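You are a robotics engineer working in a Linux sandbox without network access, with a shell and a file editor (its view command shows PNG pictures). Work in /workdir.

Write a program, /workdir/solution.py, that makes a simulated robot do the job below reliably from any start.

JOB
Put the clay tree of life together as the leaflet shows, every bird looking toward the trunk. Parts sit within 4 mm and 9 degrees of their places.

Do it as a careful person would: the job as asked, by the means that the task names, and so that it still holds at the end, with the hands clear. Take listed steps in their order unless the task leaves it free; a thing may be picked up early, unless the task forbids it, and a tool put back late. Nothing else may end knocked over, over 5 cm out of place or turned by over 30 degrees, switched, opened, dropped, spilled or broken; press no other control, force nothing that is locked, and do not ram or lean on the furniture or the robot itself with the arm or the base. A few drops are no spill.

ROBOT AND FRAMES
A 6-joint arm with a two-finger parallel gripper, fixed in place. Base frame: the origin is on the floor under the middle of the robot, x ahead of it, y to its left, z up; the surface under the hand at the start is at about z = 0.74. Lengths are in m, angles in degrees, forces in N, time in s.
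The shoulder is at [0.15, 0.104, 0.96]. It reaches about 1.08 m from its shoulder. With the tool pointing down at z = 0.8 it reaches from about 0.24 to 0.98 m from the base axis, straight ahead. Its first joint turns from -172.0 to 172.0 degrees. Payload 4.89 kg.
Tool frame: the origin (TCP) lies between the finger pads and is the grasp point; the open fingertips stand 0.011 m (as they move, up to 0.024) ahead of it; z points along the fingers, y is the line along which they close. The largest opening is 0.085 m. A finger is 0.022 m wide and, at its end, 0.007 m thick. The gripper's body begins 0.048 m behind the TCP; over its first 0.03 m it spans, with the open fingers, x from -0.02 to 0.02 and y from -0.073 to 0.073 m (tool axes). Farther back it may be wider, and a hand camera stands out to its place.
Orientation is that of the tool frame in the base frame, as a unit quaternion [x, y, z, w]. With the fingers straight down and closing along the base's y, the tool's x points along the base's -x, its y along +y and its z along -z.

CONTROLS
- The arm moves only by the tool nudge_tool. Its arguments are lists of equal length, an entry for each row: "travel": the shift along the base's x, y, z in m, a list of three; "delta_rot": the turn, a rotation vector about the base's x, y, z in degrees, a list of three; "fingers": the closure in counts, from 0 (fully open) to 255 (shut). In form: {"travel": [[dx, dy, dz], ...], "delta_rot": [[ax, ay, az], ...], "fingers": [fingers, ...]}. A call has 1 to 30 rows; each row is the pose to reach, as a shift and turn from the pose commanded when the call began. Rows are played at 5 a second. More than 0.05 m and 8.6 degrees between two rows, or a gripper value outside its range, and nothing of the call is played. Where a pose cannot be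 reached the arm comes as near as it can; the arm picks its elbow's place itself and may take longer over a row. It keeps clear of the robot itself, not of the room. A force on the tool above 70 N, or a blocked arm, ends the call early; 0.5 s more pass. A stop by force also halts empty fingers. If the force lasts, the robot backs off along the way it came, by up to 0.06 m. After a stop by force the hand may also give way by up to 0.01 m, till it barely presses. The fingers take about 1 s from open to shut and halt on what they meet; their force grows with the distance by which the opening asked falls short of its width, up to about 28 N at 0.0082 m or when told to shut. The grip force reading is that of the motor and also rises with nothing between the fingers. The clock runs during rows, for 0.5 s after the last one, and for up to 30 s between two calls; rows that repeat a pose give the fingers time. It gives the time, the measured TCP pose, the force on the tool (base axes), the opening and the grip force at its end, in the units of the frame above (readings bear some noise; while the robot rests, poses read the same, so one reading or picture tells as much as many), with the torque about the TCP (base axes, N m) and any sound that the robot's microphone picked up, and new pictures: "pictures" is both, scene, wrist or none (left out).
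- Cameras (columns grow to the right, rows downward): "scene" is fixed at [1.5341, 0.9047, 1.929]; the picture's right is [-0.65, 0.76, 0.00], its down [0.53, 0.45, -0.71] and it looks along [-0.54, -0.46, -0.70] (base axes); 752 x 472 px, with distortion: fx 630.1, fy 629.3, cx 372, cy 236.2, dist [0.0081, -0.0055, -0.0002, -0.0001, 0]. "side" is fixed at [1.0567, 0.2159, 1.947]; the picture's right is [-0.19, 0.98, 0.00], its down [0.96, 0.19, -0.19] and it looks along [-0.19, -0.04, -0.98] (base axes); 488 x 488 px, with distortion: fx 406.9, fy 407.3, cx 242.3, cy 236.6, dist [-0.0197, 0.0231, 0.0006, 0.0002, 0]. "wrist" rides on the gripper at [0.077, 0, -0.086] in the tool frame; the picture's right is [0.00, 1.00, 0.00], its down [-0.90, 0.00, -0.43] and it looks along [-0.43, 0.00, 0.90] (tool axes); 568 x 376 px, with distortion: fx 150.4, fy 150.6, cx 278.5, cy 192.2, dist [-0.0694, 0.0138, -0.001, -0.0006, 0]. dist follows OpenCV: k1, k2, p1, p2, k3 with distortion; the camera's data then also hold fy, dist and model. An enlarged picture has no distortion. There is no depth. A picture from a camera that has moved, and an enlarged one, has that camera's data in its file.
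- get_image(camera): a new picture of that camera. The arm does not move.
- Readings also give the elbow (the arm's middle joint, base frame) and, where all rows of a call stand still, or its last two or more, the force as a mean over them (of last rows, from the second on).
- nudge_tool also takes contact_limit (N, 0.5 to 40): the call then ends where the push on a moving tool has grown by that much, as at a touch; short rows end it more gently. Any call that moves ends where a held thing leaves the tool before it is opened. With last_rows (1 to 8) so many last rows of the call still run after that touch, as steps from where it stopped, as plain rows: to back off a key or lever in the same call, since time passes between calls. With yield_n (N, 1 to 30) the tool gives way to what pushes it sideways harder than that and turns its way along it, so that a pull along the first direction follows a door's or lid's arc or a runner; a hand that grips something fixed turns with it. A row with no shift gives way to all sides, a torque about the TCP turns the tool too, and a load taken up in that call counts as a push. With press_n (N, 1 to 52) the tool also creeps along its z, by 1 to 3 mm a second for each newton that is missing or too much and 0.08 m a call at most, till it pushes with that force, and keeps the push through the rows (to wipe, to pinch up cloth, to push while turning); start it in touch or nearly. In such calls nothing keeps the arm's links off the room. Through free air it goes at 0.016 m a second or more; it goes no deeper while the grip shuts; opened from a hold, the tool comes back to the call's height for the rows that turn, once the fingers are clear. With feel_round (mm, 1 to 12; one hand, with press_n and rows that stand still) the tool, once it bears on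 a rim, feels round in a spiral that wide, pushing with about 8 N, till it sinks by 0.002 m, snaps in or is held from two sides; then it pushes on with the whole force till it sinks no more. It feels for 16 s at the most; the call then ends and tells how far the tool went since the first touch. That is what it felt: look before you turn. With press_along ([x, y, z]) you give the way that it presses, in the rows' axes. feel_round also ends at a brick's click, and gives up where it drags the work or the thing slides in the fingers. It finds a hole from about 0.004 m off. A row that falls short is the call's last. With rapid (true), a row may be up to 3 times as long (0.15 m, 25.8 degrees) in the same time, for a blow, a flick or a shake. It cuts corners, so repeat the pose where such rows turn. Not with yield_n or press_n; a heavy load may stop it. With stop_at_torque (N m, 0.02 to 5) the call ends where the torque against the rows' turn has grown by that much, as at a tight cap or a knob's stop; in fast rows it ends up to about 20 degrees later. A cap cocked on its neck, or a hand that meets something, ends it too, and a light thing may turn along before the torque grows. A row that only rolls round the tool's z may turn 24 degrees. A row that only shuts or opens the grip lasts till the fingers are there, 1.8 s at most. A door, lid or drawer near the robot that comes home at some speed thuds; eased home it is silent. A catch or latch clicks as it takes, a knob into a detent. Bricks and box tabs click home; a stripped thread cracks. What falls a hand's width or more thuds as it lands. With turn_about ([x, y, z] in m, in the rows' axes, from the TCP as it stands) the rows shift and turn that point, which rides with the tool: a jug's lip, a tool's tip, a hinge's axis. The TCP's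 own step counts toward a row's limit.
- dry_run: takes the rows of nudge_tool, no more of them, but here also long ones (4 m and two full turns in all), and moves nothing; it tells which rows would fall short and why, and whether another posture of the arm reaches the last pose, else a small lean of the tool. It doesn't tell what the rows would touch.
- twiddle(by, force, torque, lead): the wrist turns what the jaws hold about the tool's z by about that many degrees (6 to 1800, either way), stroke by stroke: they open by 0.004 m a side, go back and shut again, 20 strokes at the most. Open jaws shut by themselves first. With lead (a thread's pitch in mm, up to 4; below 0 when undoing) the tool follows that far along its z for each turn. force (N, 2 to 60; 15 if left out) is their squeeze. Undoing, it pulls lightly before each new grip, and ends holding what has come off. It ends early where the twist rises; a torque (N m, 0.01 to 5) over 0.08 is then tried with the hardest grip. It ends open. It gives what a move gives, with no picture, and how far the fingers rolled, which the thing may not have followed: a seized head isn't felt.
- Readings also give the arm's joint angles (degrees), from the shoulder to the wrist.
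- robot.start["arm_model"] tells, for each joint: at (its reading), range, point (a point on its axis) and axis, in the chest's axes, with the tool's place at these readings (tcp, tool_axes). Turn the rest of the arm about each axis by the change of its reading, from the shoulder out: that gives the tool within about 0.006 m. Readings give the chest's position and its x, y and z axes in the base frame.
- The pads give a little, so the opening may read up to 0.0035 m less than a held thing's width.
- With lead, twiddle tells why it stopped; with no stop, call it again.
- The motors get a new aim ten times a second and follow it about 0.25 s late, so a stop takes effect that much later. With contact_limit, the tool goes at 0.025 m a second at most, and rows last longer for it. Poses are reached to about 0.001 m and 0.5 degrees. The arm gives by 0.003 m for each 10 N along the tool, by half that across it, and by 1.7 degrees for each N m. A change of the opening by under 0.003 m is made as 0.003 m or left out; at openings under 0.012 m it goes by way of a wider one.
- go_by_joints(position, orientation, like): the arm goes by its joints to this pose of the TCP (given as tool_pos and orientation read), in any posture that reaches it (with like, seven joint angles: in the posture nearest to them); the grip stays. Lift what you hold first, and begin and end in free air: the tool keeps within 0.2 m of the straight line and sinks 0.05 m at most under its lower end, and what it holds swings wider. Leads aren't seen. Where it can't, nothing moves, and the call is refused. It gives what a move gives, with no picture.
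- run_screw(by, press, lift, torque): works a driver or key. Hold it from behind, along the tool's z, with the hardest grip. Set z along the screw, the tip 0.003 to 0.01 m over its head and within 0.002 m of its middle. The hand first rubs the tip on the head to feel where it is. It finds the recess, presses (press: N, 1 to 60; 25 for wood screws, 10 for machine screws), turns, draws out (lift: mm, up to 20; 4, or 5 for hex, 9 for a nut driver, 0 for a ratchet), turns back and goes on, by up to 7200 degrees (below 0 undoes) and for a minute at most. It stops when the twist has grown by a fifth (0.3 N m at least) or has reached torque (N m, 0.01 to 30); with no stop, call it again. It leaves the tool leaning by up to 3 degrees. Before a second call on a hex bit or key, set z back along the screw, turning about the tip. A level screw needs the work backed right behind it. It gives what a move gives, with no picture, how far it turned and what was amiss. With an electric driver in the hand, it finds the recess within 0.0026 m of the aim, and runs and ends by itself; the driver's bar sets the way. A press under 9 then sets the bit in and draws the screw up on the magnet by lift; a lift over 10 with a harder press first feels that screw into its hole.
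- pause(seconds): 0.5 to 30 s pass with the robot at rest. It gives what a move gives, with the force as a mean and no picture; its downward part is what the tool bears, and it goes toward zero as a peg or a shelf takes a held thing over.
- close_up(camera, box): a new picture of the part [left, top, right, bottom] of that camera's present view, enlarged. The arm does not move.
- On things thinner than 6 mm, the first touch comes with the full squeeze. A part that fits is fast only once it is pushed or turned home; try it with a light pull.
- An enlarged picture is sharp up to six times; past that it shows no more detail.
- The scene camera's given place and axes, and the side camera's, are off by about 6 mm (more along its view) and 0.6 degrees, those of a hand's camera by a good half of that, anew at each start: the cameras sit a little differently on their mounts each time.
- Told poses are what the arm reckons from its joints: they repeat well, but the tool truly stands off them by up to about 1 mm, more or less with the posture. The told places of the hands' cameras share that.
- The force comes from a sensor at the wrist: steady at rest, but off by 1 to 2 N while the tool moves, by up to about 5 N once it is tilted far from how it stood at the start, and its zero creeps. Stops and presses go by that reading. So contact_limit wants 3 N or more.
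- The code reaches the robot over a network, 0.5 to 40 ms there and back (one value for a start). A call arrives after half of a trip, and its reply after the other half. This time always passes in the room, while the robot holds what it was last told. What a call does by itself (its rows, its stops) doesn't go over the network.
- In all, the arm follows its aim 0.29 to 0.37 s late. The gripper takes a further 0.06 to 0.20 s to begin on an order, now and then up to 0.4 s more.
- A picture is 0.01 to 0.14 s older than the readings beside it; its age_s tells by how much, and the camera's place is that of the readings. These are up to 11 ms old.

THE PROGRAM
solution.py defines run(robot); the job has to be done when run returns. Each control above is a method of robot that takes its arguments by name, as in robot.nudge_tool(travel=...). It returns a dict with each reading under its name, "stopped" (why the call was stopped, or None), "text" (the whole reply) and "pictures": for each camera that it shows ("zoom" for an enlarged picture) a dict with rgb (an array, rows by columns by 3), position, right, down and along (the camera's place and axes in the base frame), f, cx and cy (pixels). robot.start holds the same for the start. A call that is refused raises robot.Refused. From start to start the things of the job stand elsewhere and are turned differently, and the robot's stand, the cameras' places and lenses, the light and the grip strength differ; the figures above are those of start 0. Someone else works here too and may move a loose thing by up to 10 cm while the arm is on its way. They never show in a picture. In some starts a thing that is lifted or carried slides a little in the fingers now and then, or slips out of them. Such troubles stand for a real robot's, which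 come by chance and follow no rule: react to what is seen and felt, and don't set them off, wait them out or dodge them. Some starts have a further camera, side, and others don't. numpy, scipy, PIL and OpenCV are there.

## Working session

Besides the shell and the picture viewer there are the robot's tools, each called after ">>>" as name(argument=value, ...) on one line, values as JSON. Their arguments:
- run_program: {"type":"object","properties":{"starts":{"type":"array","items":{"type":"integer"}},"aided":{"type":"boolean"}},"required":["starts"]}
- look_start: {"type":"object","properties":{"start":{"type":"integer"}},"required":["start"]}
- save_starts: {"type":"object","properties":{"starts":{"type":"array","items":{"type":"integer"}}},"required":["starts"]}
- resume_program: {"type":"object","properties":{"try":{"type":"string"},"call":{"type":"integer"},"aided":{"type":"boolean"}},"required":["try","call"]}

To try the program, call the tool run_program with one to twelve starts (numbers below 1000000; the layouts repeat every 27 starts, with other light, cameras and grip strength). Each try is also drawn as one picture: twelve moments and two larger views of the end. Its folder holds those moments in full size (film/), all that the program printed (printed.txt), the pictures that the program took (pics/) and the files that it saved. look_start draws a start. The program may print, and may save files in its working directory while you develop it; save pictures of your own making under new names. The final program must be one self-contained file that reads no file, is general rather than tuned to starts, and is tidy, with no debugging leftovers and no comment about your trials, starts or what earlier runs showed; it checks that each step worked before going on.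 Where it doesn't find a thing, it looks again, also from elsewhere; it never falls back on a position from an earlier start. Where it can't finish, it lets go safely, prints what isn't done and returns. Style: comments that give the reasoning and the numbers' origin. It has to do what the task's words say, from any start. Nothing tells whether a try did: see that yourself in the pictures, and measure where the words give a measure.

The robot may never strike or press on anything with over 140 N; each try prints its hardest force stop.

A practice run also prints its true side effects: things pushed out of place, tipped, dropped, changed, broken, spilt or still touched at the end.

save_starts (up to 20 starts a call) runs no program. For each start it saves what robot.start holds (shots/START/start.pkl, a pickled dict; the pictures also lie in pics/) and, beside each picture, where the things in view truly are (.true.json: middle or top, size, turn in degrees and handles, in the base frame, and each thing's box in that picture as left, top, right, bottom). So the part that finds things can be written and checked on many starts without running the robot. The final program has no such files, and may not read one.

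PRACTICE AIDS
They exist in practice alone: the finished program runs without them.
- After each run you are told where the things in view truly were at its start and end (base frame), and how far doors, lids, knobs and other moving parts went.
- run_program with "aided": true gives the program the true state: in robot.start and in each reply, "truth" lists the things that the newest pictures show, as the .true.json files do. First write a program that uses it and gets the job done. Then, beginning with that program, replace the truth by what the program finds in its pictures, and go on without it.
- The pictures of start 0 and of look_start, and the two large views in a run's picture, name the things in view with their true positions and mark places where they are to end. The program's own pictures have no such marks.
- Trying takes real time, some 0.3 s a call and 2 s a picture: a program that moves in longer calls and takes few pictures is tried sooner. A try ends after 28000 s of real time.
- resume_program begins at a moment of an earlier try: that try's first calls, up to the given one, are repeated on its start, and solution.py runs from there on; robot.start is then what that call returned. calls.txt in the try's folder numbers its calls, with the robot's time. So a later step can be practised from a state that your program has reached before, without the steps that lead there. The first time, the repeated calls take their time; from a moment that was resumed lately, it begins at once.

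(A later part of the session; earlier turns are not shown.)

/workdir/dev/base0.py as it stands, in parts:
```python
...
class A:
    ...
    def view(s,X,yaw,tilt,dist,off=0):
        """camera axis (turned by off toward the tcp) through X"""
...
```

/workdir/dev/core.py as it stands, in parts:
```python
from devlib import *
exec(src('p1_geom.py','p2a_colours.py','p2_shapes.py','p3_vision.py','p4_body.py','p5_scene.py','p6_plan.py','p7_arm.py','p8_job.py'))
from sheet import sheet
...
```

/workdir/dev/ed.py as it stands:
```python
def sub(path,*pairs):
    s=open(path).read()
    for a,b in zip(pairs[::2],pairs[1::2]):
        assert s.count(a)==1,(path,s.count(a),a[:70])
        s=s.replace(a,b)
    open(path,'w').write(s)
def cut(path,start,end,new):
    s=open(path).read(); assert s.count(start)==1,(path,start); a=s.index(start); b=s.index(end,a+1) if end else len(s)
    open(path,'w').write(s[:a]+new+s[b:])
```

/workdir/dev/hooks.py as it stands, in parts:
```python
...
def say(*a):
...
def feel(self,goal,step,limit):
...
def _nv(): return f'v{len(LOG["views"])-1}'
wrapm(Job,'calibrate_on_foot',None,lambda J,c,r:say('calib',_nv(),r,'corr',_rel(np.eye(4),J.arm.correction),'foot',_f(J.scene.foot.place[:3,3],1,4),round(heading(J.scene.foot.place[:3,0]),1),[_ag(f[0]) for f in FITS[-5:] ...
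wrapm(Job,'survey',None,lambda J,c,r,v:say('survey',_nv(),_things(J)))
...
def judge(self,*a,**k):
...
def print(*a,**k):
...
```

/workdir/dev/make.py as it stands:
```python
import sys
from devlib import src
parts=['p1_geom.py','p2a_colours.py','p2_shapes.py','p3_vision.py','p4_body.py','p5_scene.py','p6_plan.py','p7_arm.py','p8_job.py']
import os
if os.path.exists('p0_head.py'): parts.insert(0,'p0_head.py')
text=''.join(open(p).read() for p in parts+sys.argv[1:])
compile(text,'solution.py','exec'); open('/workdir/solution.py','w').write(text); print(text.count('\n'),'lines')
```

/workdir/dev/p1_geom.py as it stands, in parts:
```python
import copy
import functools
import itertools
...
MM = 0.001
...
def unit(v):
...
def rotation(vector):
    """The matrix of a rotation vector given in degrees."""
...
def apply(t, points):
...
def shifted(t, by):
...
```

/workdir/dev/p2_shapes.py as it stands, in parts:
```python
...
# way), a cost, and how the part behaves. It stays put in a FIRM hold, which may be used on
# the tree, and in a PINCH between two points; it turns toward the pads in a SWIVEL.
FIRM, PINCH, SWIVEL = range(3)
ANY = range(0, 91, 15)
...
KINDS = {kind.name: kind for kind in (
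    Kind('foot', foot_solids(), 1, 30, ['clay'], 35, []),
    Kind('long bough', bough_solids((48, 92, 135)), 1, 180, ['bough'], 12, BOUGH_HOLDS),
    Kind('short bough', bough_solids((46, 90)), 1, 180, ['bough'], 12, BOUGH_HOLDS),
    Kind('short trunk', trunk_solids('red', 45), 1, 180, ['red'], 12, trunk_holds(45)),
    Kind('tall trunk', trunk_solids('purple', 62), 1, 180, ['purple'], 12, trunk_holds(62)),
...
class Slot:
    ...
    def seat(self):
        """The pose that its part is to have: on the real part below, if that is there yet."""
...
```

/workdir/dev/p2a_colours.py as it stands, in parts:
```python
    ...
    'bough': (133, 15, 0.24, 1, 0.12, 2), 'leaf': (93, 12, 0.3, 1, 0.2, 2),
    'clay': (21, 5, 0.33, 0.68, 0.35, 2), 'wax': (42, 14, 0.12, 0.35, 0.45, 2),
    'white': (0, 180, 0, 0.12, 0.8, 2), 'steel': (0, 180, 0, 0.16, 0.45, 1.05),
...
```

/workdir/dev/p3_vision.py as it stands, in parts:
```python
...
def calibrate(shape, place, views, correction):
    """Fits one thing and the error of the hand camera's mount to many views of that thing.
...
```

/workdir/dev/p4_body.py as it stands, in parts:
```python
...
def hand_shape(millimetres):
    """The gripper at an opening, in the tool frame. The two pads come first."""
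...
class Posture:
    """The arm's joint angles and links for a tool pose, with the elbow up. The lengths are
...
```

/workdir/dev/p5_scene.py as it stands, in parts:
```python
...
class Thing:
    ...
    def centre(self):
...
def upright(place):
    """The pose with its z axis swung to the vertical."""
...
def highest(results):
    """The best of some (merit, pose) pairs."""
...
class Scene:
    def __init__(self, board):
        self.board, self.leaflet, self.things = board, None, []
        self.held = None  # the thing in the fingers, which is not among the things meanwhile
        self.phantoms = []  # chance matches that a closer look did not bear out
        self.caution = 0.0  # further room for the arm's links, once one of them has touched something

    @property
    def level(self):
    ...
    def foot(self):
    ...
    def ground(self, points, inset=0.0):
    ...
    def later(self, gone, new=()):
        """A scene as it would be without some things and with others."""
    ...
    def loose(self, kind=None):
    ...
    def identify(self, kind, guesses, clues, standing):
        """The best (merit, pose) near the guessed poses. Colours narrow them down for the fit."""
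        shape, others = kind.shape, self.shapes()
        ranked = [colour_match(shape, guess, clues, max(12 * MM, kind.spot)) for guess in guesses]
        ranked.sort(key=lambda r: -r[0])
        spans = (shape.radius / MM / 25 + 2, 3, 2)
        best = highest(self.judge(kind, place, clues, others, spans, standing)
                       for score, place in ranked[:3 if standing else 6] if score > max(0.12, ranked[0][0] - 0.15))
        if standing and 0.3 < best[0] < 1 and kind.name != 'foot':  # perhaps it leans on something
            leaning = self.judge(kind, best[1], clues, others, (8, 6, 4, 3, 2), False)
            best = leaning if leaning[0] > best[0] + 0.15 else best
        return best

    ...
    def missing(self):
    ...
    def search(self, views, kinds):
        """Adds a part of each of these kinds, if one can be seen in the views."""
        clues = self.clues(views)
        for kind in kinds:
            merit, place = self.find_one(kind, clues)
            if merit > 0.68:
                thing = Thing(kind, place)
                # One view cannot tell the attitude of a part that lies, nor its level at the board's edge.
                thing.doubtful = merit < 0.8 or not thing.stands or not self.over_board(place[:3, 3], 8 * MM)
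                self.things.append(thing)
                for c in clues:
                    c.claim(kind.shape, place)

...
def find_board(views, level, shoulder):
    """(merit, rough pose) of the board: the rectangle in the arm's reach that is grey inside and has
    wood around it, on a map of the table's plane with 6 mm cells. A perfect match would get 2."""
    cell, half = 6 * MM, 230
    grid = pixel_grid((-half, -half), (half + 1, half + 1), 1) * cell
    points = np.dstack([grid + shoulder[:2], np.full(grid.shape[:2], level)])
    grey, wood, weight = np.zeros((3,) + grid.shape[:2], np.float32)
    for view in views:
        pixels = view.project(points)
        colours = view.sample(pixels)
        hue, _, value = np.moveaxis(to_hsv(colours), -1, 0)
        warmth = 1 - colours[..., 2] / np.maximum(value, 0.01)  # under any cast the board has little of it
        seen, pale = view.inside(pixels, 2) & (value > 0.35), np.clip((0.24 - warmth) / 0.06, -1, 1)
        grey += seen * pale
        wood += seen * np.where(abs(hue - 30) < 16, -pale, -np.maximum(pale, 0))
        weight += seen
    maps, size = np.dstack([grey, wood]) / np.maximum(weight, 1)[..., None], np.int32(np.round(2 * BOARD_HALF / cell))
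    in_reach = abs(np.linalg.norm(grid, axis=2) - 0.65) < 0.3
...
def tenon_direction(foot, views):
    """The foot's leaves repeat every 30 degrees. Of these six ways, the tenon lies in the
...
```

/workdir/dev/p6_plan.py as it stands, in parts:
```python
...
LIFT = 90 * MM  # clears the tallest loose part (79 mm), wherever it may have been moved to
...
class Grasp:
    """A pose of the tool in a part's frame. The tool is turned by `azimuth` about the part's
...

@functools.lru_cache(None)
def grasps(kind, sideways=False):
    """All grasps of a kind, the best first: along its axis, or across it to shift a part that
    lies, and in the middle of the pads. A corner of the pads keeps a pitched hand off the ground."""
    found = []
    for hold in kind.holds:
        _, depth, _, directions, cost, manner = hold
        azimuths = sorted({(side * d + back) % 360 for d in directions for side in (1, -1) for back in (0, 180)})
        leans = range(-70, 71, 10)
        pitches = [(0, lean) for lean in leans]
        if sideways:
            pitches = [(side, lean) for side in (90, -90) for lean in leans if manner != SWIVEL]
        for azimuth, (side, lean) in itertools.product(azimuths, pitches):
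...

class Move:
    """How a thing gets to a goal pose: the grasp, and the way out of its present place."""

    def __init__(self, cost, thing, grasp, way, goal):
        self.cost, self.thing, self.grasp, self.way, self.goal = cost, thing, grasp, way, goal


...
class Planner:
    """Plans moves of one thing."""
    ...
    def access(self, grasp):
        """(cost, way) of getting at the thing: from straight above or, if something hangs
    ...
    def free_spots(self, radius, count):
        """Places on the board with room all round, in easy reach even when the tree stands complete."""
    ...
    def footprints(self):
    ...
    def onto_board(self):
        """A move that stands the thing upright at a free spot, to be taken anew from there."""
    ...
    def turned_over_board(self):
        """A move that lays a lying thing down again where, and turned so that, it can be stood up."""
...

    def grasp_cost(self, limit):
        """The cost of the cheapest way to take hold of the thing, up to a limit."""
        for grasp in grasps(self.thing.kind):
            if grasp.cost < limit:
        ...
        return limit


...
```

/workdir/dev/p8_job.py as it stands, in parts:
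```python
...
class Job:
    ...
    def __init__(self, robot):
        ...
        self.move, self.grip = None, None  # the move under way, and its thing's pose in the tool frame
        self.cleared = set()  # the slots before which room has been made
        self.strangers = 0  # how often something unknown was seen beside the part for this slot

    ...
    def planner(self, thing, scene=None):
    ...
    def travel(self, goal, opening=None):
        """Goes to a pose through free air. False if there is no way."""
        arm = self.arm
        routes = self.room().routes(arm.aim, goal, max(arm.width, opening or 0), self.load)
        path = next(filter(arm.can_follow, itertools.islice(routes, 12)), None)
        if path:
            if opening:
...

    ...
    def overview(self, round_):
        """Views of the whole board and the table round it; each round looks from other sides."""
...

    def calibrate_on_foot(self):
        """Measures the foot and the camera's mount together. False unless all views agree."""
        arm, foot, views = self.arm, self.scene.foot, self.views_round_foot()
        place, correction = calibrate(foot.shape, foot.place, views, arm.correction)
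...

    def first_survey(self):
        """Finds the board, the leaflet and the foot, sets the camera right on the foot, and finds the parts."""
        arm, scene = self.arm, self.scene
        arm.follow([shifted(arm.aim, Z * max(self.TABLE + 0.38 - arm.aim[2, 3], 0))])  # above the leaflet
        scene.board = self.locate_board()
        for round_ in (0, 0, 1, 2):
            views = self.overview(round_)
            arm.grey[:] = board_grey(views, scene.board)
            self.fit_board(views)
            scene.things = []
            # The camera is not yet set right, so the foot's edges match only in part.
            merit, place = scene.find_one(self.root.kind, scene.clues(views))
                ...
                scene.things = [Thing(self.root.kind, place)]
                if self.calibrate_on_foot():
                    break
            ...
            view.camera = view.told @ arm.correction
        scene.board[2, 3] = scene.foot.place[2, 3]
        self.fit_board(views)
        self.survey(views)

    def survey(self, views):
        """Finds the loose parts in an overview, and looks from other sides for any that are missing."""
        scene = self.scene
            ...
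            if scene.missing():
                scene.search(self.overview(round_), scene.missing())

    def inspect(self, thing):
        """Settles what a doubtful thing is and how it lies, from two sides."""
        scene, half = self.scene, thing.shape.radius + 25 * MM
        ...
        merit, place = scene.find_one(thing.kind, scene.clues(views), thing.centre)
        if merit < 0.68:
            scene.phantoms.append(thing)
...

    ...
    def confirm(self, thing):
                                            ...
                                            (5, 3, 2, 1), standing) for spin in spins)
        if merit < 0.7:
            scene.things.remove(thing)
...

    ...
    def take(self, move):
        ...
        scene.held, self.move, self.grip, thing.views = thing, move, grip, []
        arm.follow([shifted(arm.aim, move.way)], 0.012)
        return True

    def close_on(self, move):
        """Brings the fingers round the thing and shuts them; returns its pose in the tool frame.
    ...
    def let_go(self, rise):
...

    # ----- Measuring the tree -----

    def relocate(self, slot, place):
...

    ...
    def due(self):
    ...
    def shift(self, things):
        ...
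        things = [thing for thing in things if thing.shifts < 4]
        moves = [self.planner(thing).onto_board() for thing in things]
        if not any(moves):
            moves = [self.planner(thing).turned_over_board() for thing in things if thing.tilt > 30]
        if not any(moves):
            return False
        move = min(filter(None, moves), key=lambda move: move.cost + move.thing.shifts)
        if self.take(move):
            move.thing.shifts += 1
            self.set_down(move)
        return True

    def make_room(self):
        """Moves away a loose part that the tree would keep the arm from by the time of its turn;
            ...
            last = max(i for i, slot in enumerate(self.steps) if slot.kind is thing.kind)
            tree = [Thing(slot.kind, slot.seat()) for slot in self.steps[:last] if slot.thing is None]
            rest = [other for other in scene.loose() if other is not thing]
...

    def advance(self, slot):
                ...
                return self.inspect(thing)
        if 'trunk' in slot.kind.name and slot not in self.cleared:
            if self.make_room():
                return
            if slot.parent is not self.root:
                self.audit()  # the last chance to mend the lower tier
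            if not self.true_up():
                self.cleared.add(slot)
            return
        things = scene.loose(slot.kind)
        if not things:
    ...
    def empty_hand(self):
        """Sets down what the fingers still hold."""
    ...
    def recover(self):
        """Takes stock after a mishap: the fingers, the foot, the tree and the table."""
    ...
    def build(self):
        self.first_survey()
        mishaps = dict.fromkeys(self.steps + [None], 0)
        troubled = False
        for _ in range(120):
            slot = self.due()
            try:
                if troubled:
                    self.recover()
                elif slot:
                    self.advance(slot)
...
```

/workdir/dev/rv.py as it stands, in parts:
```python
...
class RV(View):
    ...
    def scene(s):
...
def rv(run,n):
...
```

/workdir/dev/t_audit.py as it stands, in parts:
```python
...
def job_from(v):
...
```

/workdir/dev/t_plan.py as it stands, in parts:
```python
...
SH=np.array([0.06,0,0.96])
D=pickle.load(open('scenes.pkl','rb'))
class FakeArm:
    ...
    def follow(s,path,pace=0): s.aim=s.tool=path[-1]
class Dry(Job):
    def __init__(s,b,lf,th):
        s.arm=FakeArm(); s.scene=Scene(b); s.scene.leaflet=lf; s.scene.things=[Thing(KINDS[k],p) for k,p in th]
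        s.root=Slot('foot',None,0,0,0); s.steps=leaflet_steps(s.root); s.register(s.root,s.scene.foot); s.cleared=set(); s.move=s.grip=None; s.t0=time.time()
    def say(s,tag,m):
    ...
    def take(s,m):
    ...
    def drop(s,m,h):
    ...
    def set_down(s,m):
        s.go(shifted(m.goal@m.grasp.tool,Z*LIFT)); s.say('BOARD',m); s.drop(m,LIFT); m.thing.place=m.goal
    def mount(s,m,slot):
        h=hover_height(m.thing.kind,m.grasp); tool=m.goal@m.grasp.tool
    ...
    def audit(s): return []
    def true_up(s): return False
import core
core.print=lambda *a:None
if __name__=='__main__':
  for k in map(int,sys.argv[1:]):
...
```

```bash
cd /workdir/dev; export OMP_NUM_THREADS=1 OPENBLAS_NUM_THREADS=1; cat > t_x.py <<'E'
from t_audit import *
from t_plan import FakeArm,SH
for n in (78,96):
    v=rv('024_start35',n); J=job_from(v); J.arm=FakeArm(); sc=J.scene
    print(n,J.due().kind.name,[(t.kind.name,t.centre.round(3).tolist()) for t in sc.loose()])
    for thing in sc.loose():
        last = max(i for i, slot in enumerate(J.steps) if slot.kind is thing.kind)
        tree = [Thing(slot.kind, slot.seat()) for slot in J.steps[:last] if slot.thing is None]
        rest = [other for other in sc.loose() if other is not thing]
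        m=J.planner(thing).onto_board()
        print('  ',thing.kind.name,round(J.planner(thing, sc.later(rest, tree)).grasp_cost(6),2),round(J.planner(thing, sc.later(rest)).grasp_cost(5),2),m and (round(m.cost,1),m.grasp.azimuth,m.grasp.pitch,m.grasp.manner))
t=sc.loose(KINDS['orange flower'])[0]; P=J.planner(t)
for g in grasps(t.kind):
    c,w=P.access(g)
    if w is not None and g.cost+c<4: print(round(g.cost,2),round(c,2),g.azimuth,g.pitch,g.manner,g.width,Posture(t.place@g.tool,SH).angles.round(0))
print(P.free_spots(0.02,4))
E
python t_x.py | head -50
```

```text
78 tall trunk [('short bough', [0.649, 0.505, 0.776]), ('candle', [0.865, 0.228, 0.786]), ('orange flower', [0.897, 0.413, 0.776]), ('tall trunk', [0.937, 0.202, 0.792]), ('candle', [0.866, 0.138, 0.786]), ('sun', [0.767, -0.199, 0.79]), ('orange flower', [0.659, 0.32, 0.775]), ('white bird', [0.726, -0.139, 0.773]), ('white bird', [0.725, -0.079, 0.761])]
   short bough 0.0 0.0 (np.float64(0.1), 0, 0, 0)
   candle 0.33 0.0 (np.float64(0.0), 0, 0, 0)
   orange flower 0.93 0.93 (np.float64(1.0), 270, -10, 1)
   tall trunk 0.33 0.33 (np.float64(0.4), 195, -10, 0)
   candle 0.33 0.0 (np.float64(0.1), 0, 0, 0)
   sun 0.0 0.0 (np.float64(0.0), 0, 0, 0)
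   orange flower 0.0 0.0 (np.float64(0.0), 180, 0, 0)
   white bird 0.0 0.0 (np.float64(0.1), 180, 0, 0)
   white bird 2.67 2.67 (np.float64(4.6), 90, -60, 1)
96 orange flower [('candle', [0.865, 0.228, 0.786]), ('orange flower', [0.897, 0.413, 0.776]), ('candle', [0.866, 0.138, 0.786]), ('sun', [0.767, -0.199, 0.79]), ('white bird', [0.726, -0.139, 0.773]), ('white bird', [0.725, -0.079, 0.761])]
   candle 0.33 0.0 (np.float64(0.0), 0, 0, 0)
   orange flower 6 5 None
   candle 0.33 0.0 (np.float64(0.1), 0, 0, 0)
   sun 0.0 0.0 (np.float64(0.0), 0, 0, 0)
   white bird 0.0 0.0 (np.float64(0.1), 180, 0, 0)
   white bird 2.67 2.67 (np.float64(4.6), 90, -60, 1)
[array([ 0.66692477, -0.20028015,  0.7524817 ]), array([ 0.8056516 , -0.11809216,  0.7524966 ]), array([0.65624951, 0.47963605, 0.75250738]), array([ 0.84470474, -0.0574716 ,  0.75250227])]
```

View /workdir/runs/024_start35/film.png

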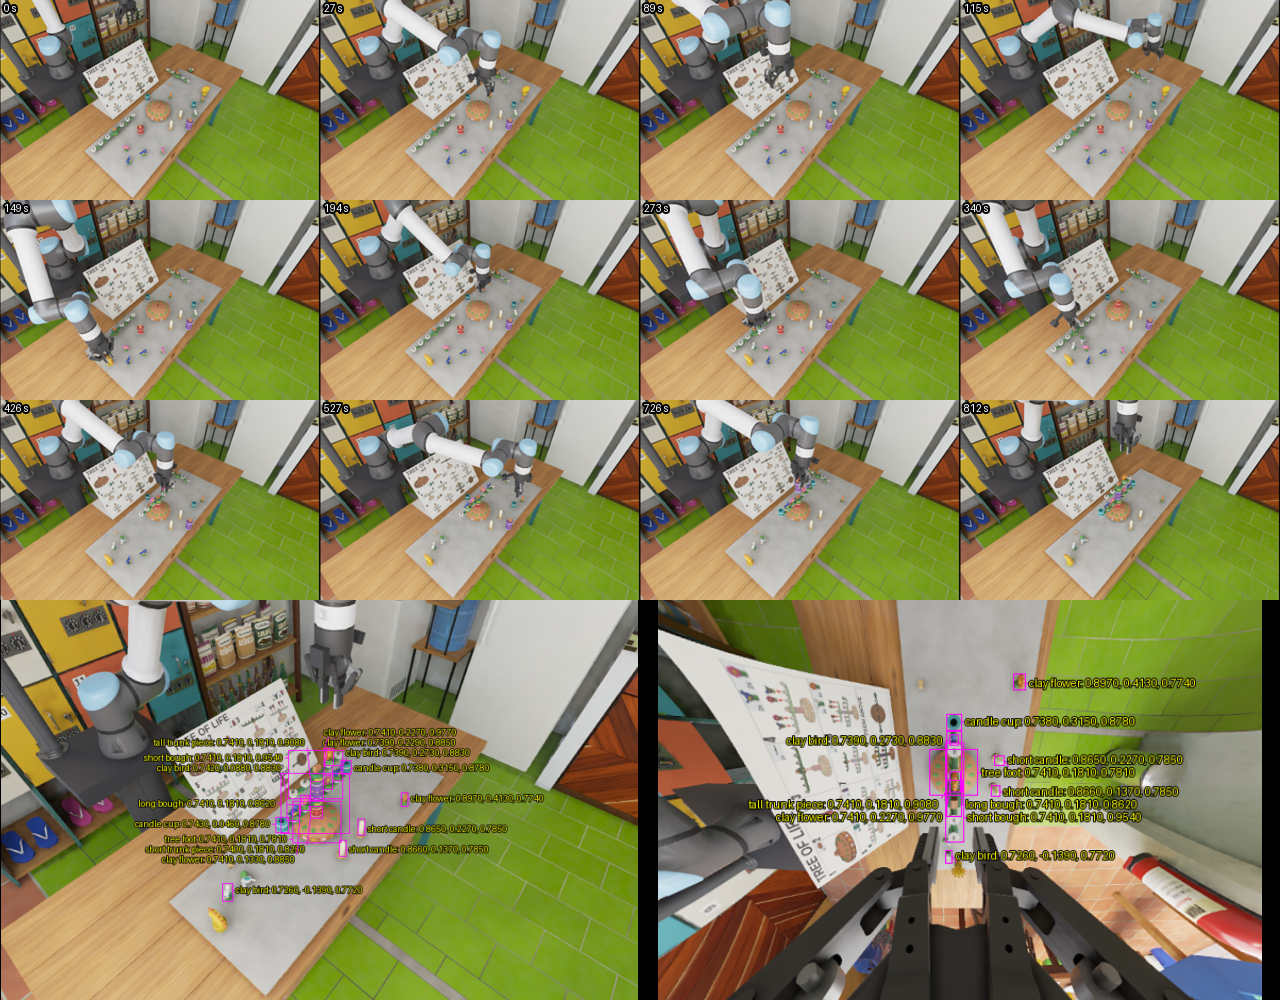

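```bash
cd /workdir/dev; export OMP_NUM_THREADS=1 OPENBLAS_NUM_THREADS=1; cat > t_x.py <<'E'
from t_plan import *
J=Dry(*D[12]); sc=J.scene
sun=[t for t in sc.things if t.kind.name=='sun'][0]
edge=apply(sc.leaflet,np.c_[np.linspace(-0.2105,0.2105,240),np.full(240,0.151),np.full(240,0.2615)])
def clear(p):
    out=[]
    for (a,b),(sh,r) in zip(p.links,p.PROFILES):
        q=edge-a; s=np.clip(q@(b-a)/np.sum((b-a)**2),0,1); d=np.linalg.norm(q-s[:,None]*(b-a),axis=1); g=d-np.interp(s,sh,r)*MM; i=g.argmin(); out.append((round(g[i]*1000,1),round(s[i],2),round(d[i]*1000)))
    return min((o,i) for i,o in enumerate(out))
for height,deep,aside in ((11,4,0),(11,3,7.5),(5,3,7.5),(5,1,9),(5,-2,9),(5,-5,9),(8,-3,0),(8,-8,0),(5,-16,10)):
  out=[]
  hold=(height,5,32,None,0,PINCH)
  for az in range(30,125,5):
    for pitch in range(100,171,5):
      for sg in (1,-1):
        g=Grasp(sun.shape,hold,az,pitch,deep,aside*sg,0); t=sun.place@g.tool; p=Posture(t,SH)
        if not p.valid: continue
        hand=hand_shape(41); c=apply(t,hand.corners); gr=(c[:,2]-sc.ground(c,-3*MM)).min()
        if gr<0 or (aside and (t[:3,0]*sg)[2]>0): continue
        out.append((clear(p),az,pitch,sg,round(gr*1000,1),p.angles.round(0).tolist()))
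  out.sort(reverse=True); print(height,deep,aside,*out[:2],sep='\n    ')
E
python t_x.py | sed 's/np.float64//g'; cat ../runs/02[123]_start*/printed.txt | cut -c1-170
```

```text
11
    4
    0
    ((((-3.2), (0.24), 45), 2), 70, 130, 1, (1.2), [37.0, 73.0, 41.0, 30.0, 14.0, 120.0])
    ((((-3.2), (0.24), 45), 2), 70, 130, -1, (1.2), [37.0, 73.0, 41.0, 30.0, 14.0, 120.0])
11
    3
    7.5
    ((((-3.4), (0.27), 42), 2), 65, 130, -1, (3.2), [38.0, 72.0, 43.0, 34.0, 11.0, 119.0])
    ((((-3.8), (0.24), 45), 2), 70, 135, -1, (5.1), [36.0, 73.0, 43.0, 33.0, 18.0, 120.0])
5
    3
    7.5
    ((((1.5), (0.28), 46), 2), 65, 130, -1, (4.5), [37.0, 71.0, 45.0, 34.0, 11.0, 118.0])
    ((((1.5), (0.25), 49), 2), 70, 130, -1, (6.5), [37.0, 72.0, 42.0, 30.0, 14.0, 120.0])
5
    1
    9
    ((((3.4), (0.28), 47), 2), 65, 130, -1, (6.7), [37.0, 71.0, 45.0, 34.0, 11.0, 118.0])
    ((((3.4), (0.26), 50), 2), 70, 130, -1, (8.8), [37.0, 72.0, 42.0, 30.0, 14.0, 120.0])
5
    -2
    9
    ((((6.6), (0.26), 52), 2), 70, 130, -1, (11.3), [37.0, 71.0, 42.0, 30.0, 14.0, 120.0])
    ((((6.5), (0.29), 49), 2), 65, 130, -1, (9.1), [37.0, 71.0, 46.0, 34.0, 11.0, 118.0])
5
    -5
    9
    ((((9.9), (0.27), 55), 2), 70, 130, -1, (13.9), [37.0, 71.0, 43.0, 30.0, 14.0, 120.0])
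    ((((9.6), (0.3), 52), 2), 65, 130, -1, (11.6), [37.0, 70.0, 47.0, 34.0, 11.0, 118.0])
8
    -3
    0
    ((((7.1), (0.26), 53), 2), 70, 130, 1, (7.7), [36.0, 71.0, 43.0, 30.0, 14.0, 120.0])
    ((((7.1), (0.26), 53), 2), 70, 130, -1, (7.7), [36.0, 71.0, 43.0, 30.0, 14.0, 120.0])
8
    -8
    0
    ((((12.4), (0.27), 57), 2), 70, 130, 1, (11.9), [36.0, 70.0, 45.0, 30.0, 14.0, 120.0])
    ((((12.4), (0.27), 57), 2), 70, 130, -1, (11.9), [36.0, 70.0, 45.0, 30.0, 14.0, 120.0])
5
    -16
    10
    ((((21.2), (0.29), 63), 2), 70, 130, -1, (23.5), [37.0, 69.0, 45.0, 30.0, 14.0, 120.0])
    ((((20.6), (0.29), 63), 2), 70, 135, -1, (22.7), [35.0, 69.0, 48.0, 33.0, 19.0, 120.0])
foot [0.7369117  0.26597853 0.75180733] leaflet [[0.4336 0.0564 1.0061]
 [0.4339 0.4764 1.0071]]
Traceback (most recent call last):
  File "solution.py", line 2193, in run
    arm.follow([t],0.01); arm.has_leant=True; log=[]
    ~~~~~~~~~~^^^^^^^^^^
  File "solution.py", line 1530, in follow
    stopped = self.play(rows + rows[-1:] * (2 if end == legs[-1] else 0))
  File "solution.py", line 1516, in play
    raise Mishap('the arm touched something')
<run_path>.Mishap: the arm touched something
foot [0.73696133 0.26597988 0.75189504] leaflet [[0.4345 0.0571 1.0058]
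 [0.433  0.4771 1.0065]]
0 24 lift 71.5 [(np.float64(76.8), 0.87), (np.float64(94.9), 0.99), (np.float64(107.0), 0.0)] [0.1, -0.1, 0.1, -0.1, 0.7] ['the upper arm leant on something, up to 9 N']
12 24 lift 72.5 [(np.float64(80.0), 0.95), (np.float64(82.1), 1.0), (np.float64(84.7), 0.0)] [0.1, 0.1, 0.5, 0.6, 0.7] ['the upper arm leant on something, up to 5 N']
25 24 lift 75.6 [(np.float64(84.2), 1.0), (np.float64(59.5), 0.0), (np.float64(57.7), 0.04)] [-0.2, -0.2, -0.5, 0.1, -0.2] ['the forearm leant on something, up to 8 N']
25 35 lift 74.8 [(np.float64(89.3), 1.0), (np.float64(65.2), 0.0), (np.float64(58.6), 0.08)] [-0.4, -0.6, -0.6, 0.0, 0.3] ['the forearm leant on something, up to 5 N']
35 24 lift 75.0 [(np.float64(133.9), 1.0), (np.float64(74.9), 0.0), (np.float64(55.6), 0.16)] [-0.6, -0.7, -0.8, -0.5, 0.4] ['the forearm leant on something, up to 14 N']
35 35 lift 73.4 [(np.float64(141.5), 1.0), (np.float64(85.4), 0.0), (np.float64(53.4), 0.21)] [-0.5, -0.4, -0.5, -0.3, 1.3] ['the forearm leant on something, up to 13 N']
42 24 lift 75.4 [(np.float64(173.3), 1.0), (np.float64(92.1), 0.0), (np.float64(43.3), 0.29)] [-0.7, -0.6, -0.7, -1.4, -0.7] ['the forearm leant on something, up to 6 N']
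42 35 lift 73.5 [(np.float64(180.1), 1.0), (np.float64(102.9), 0.0), (np.float64(37.4), 0.33)] [-0.4, -0.4, -0.5, -0.7, 0.3] ['the forearm leant on something, up to 6 N']
42 50 lift 68.9 [(np.float64(203.7), 1.0), (np.float64(134.1), 0.0), (np.float64(36.8), 0.41)] [0.3, 0.6, 0.5, 0.7, 1.8] ['the forearm leant on something, up to 9 N']
48 35 lift 71.6 [(np.float64(225.6), 1.0), (np.float64(136.3), 0.0), (np.float64(35.8), 0.49)] [-0.9, -0.8, -0.8, -0.5, 0.3] ['the forearm leant on something, up to 9 N']
48 50 lift 65.7 [(np.float64(254.5), 1.0), (np.float64(173.9), 0.0), (np.float64(36.4), 0.59)] [0.0, 1.0, 0.7, 0.6, 1.6] ['the forearm leant on something, up to 8 N']
48 65 lift 58.3 [(np.float64(294.5), 1.0), (np.float64(220.9), 0.0), (np.float64(30.8), 0.72)] [0.4, 0.5, 1.6, 0.8, 0.8] ['the forearm leant on something, up to 4 N']
0 [-11, 72, 33, 54, -6, -150] [(0, 66, 0.82)] 12 upper arm  6 N
3 [14, 16, 124, 54, 4, -90] [(2, 65, 1.0), (3, 63, 0.0), (4, 75, 0.01)] 9 forearm  7 N
3 [45, 36, 92, 40, -21, -90] [(2, 61, 1.0), (3, 57, 0.41), (4, 89, 0.15)] 12 forearm  6 N
3 [32, 28, 106, 60, -26, 90] [(2, 62, 1.0), (3, 54, 0.58), (4, 57, 0.0)] 13 forearm  6 N
3 [42, 41, 87, 42, -24, 90] [(2, 67, 0.96), (3, 37, 0.76), (4, 45, 0.05)] 23 forearm  7 N
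4 [-1, 18, 121, 47, 13, 90] [(2, 83, 1.0), (3, 62, 0.56), (4, 42, 0.0)] 22 forearm  9 N
0 [-9, 67, 44, 43, -26, -150] [(0, 53, 0.57)] 33 []
0 [26, 71, 33, 58, 19, 150] [(0, 69, 0.82)] 6 upper arm  12 N
3 [54, 21, 116, 59, 28, 90] [(2, 64, 1.0), (3, 61, 0.06)] 10 forearm  6 N
3 [55, 26, 108, 52, -15, 150] [(2, 63, 1.0), (3, 62, 0.29)] 10 forearm  10 N
3 [46, 28, 110, 45, 1, 150] [(2, 65, 1.0), (3, 37, 0.69), (4, 51, 0.12), (5, 80, 0.86)] 24 forearm  17 N
4 [49, 41, 88, 40, 28, 150] [(3, 57, 0.92), (4, 35, 0.0)] 29 forearm  7 N
```

```bash
cd /workdir/dev; export OMP_NUM_THREADS=1 OPENBLAS_NUM_THREADS=1; python - <<'E'
from ed import *
sub('p2a_colours.py',"'wax': (42, 14, 0.12, 0.35, 0.45, 2)","'wax': (52, 20, 0.085, 0.36, 0.45, 2)")
sub('p2_shapes.py',"""# the tree, and in a PINCH between two points; it turns toward the pads in a SWIVEL.
FIRM, PINCH, SWIVEL = range(3)""","""# the tree, and in a PINCH between two points; it turns toward the pads in a SWIVEL. A TUG
# is too slight to lift it by.
FIRM, PINCH, SWIVEL, TUG = range(4)""")
sub('p5_scene.py',
"""        self.caution = 0.0  # further room for the arm's links, once one of them has touched something
""","""        self.caution = 0.0  # further room for the arm's links, once one of them has touched something
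        self.least_merit = 0.7  # what a match needs to count as a part; see `judge`
""",
"""        best = highest(self.judge(kind, place, clues, others, spans, standing)
                       for score, place in ranked[:3 if standing else 6] if score > max(0.12, ranked[0][0] - 0.15))
""","""        least = 0 if kind.name == 'foot' else 0.12  # clay is so like wood that its votes are weak
        best = highest(self.judge(kind, place, clues, others, spans, standing)
                       for score, place in ranked[:3 if standing else 6] if score > max(least, ranked[0][0] - 0.15))
""","if merit > 0.68:","if merit > self.least_merit:")
sub('p6_plan.py',"""class Move:
""",'''@functools.lru_cache(None)
def tugs(kind):
    """Grasps of a lying part by the rim of its base, with the corners of the pads. They keep
    the arm about 10 mm higher than any that could lift it."""
    base = kind.shape.points[kind.shape.points[:, 2] < 3 * MM]
    hold = (2, 0, 2 * base[:, 1].max() / MM, ANY, 0, TUG)
    return [Grasp(kind.shape, hold, azimuth, side * (90 + lean), 0, -7.5 * side, lean / 30)
            for lean in range(20, 51, 5) for azimuth in range(0, 360, 5) for side in (1, -1)]


class Move:
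''',"""    def grasp_cost(self, limit):
""",'''    def drawn_nearer(self):
        """A move that slides a lying thing 40 mm toward the arm, clear of others and of the board's edge."""
        thing, ground = self.thing, self.scene.ground
        points = apply(thing.place, thing.shape.points[::5])
        toward = unit((self.shoulder - thing.centre) * (1, 1, 0))
        ways = [rotation(Z * turned) @ toward * 0.04 for turned in (0, 25, -25, 50, -50)]
        goals = [(0, shifted(thing.place, way)) for way in ways
                 if self.footprints.query((points + way)[:, :2])[0].min() > 15 * MM
                 and np.all(ground(points + way, -10 * MM) <= ground(points).max())]
        return self.best(tugs(thing.kind), lambda grasp: goals)

    def grasp_cost(self, limit):
''')
sub('p8_job.py',
"""        self.cleared = set()  # the slots before which room has been made
""","""        self.stocktaking = {slot for slot in self.steps if 'trunk' in slot.kind.name}  # due before these slots
""",
'''    def calibrate_on_foot(self):
        """Measures the foot and the camera's mount together. False unless all views agree."""
''','''    def calibrate_on_foot(self, overview):
        """Measures the foot and the camera's mount together. False unless all close views agree.
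        Only the overview, where the foot is off the middle, tells its spin from the camera's roll."""
''',
"""            return False
        foot.place, arm.correction = tenon_direction(upright(place), views), correction
""","""            return False
        place, arm.correction = calibrate(foot.shape, place, views + overview, correction)
        foot.place = tenon_direction(upright(place), views)
""","if self.calibrate_on_foot():","if self.calibrate_on_foot(views):",
"""        for view in views:
            view.camera = view.told @ arm.correction
        scene.board[2, 3]""","""        scene.board[2, 3]""",
"""                scene.search(self.overview(round_), scene.missing())
""","""                scene.search(self.overview(round_), scene.missing())
        if scene.missing():  # what was taken for a chance match gets another hearing next time
            scene.phantoms = []
""",
"if merit < 0.68:","if merit < scene.least_merit:","if merit < 0.7:","if merit < scene.least_merit:",
"""        arm.follow([shifted(arm.aim, move.way)], 0.012)
        return True

    def close_on""","""        if grasp.manner != TUG:
            arm.follow([shifted(arm.aim, move.way)], 0.012)
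        return True

    def close_on""",
"""    # ----- Measuring the tree -----
""",'''    def slide(self, move):
        """Draws the thing in the fingers over the ground, as far as it will come."""
        thing = self.scene.held
        try:
            self.arm.feel(shifted(self.arm.aim, (move.goal - thing.place)[:3, 3]), 3 * MM, 6)
        finally:
            self.let_go(LIFT)
            thing.doubtful = True

    # ----- Measuring the tree -----
''',
"""        moves = [self.planner(thing).onto_board() for thing in things]
        if not any(moves):
            moves = [self.planner(thing).turned_over_board() for thing in things if thing.tilt > 30]
        if not any(moves):
            return False
        move = min(filter(None, moves), key=lambda move: move.cost + move.thing.shifts)
        if self.take(move):
            move.thing.shifts += 1
            self.set_down(move)
        return True
""","""        lying = [thing for thing in things if thing.tilt > 30]
        for plan, candidates, finish in ((Planner.onto_board, things, self.set_down),
                                         (Planner.turned_over_board, lying, self.set_down),
                                         (Planner.drawn_nearer, lying, self.slide)):
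            moves = [plan(self.planner(thing)) for thing in candidates]
            if any(moves):
                move = min(filter(None, moves), key=lambda move: move.cost + move.thing.shifts)
                if self.take(move):
                    move.thing.shifts += 1
                    finish(move)
                return True
        return False
""","for slot in self.steps[:last] if","for slot in self.steps[:last + 1] if",
"""        if 'trunk' in slot.kind.name and slot not in self.cleared:
            if self.make_room():
                return
            if slot.parent is not self.root:
                self.audit()  # the last chance to mend the lower tier
            if not self.true_up():
                self.cleared.add(slot)
            return
""","""        if slot in self.stocktaking:
            if self.make_room():
                return
            if slot.kind.name == 'tall trunk':
                self.audit()  # the last chance to mend the lower tier
            if not self.true_up():
                self.stocktaking.remove(slot)
            return
""",
"""        self.survey(views)
        self.empty_hand()
""","""        self.survey(views)
        self.stocktaking.add(self.due())
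        self.empty_hand()
""",
"""            slot = self.due()
            try:
""","""            slot = self.due()
            self.scene.least_merit = 0.7 - 0.04 * mishaps[slot]  # the light may be poor for this part
            try:
""")
sub('hooks.py',"lambda J,c,r:say('calib'","lambda J,c,r,o:say('calib'")
sub('t_plan.py',"s.cleared=set();","s.stocktaking={x for x in s.steps if 'trunk' in x.kind.name};","    def mount(s,m,slot):","""    def slide(s,m):
        s.say('SLIDE',m); s.drop(m,LIFT); m.thing.place=m.goal
    def mount(s,m,slot):""")
E
(timeout 560 python t_plan.py 12 > /tmp/pa.txt 2>&1 &) ; timeout 560 python t_plan.py 8; sleep 20; cat /tmp/pa.txt
```

```text
--- layout 8
  BOARD sun (short trunk) c=0.8 az=0 p=-20 w=14 m=0 tilt=0 [ 0.3 -0.1]>[0.14 0.12] 5.7s
  BOARD orange flower (short trunk) c=1.0 az=270 p=-10 w=32 m=1 tilt=0 [ 0.23 -0.12]>[-0.28  0.06] 2.8s
  BOARD white bird (short trunk) c=0.7 az=195 p=-10 w=18 m=2 tilt=0 [ 0.11 -0.14]>[-0.38 -0.02] 3.7s
  BOARD white bird (white bird) c=0.7 az=90 p=-90 w=18 m=1 tilt=96 [0.46 0.1 ]>[-0.3   0.03] 2.4s
  BOARD white bird (white bird) c=4.2 az=270 p=70 w=43 m=1 tilt=96 [-0.28  0.04]>[-0.28  0.04] 1.7s
--- layout 12
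```

```bash
sleep 45; cat /tmp/pa.txt; pgrep -fa t_plan
```

```text
--- layout 12
  BOARD orange flower (short trunk) c=0.4 az=0 p=-10 w=18 m=0 tilt=0 [ 0.27 -0.02]>[-0.38  0.06] 4.5s
  BOARD white bird (short trunk) c=0.4 az=180 p=-10 w=18 m=0 tilt=0 [ 0.13 -0.1 ]>[0.12 0.12] 4.7s
  SLIDE sun (short trunk) c=2.7 az=250 p=-130 w=32 m=3 tilt=102 [0.5  0.05]>[0.44 0.08] 12.6s
  BOARD sun (short trunk) c=2.0 az=270 p=-130 w=32 m=1 tilt=102 [0.47 0.08]>[-0.26 -0.12] 6.2s
  TREE cup (cup) c=1.9 az=165 p=20 w=28 m=0 tilt=0 [ 0.3  -0.07]>[0.14 0.04] 0.5s
  BOARD sun (sun) c=0.7 az=90 p=90 w=32 m=1 tilt=102 [-0.22 -0.12]>[-0.31 -0.03] 7.5s
  BOARD sun (sun) c=4.4 az=90 p=70 w=64 m=1 tilt=102 [-0.28 -0.  ]>[-0.28  0.  ] 4.2s
```

```bash
cd /workdir/dev; python - <<'E'
from ed import *
sub('p1_geom.py',"import copy\n","import contextlib\nimport copy\n")
sub('p8_job.py',"""        self.first_survey()
        mishaps =""","""        mishaps =""",
"""                if troubled:
                    self.recover()
""","""                if self.root.thing is None:
                    self.first_survey()
                elif troubled:
                    self.recover()
""",
"""        arm = self.arm
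        self.empty_hand()
        self.travel(shifted(arm.aim, Z * max(self.scene.level + 0.4 - arm.aim[2, 3], 0)))
""","""        arm, scene = self.arm, self.scene
        for _ in range(2):
            with contextlib.suppress(GiveUp, Mishap):
                self.empty_hand()
        if scene.held:  # it is lowered until it bears on something, so that it does not fall
            arm.feel(shifted(arm.aim, Z * (scene.level - arm.aim[2, 3])), 2 * MM, 3)
            self.let_go(LIFT)
        self.travel(shifted(arm.aim, Z * max(scene.level + 0.4 - arm.aim[2, 3], 0)))
""")
E
python make.py hooks.py
```

```text
2321 lines
```

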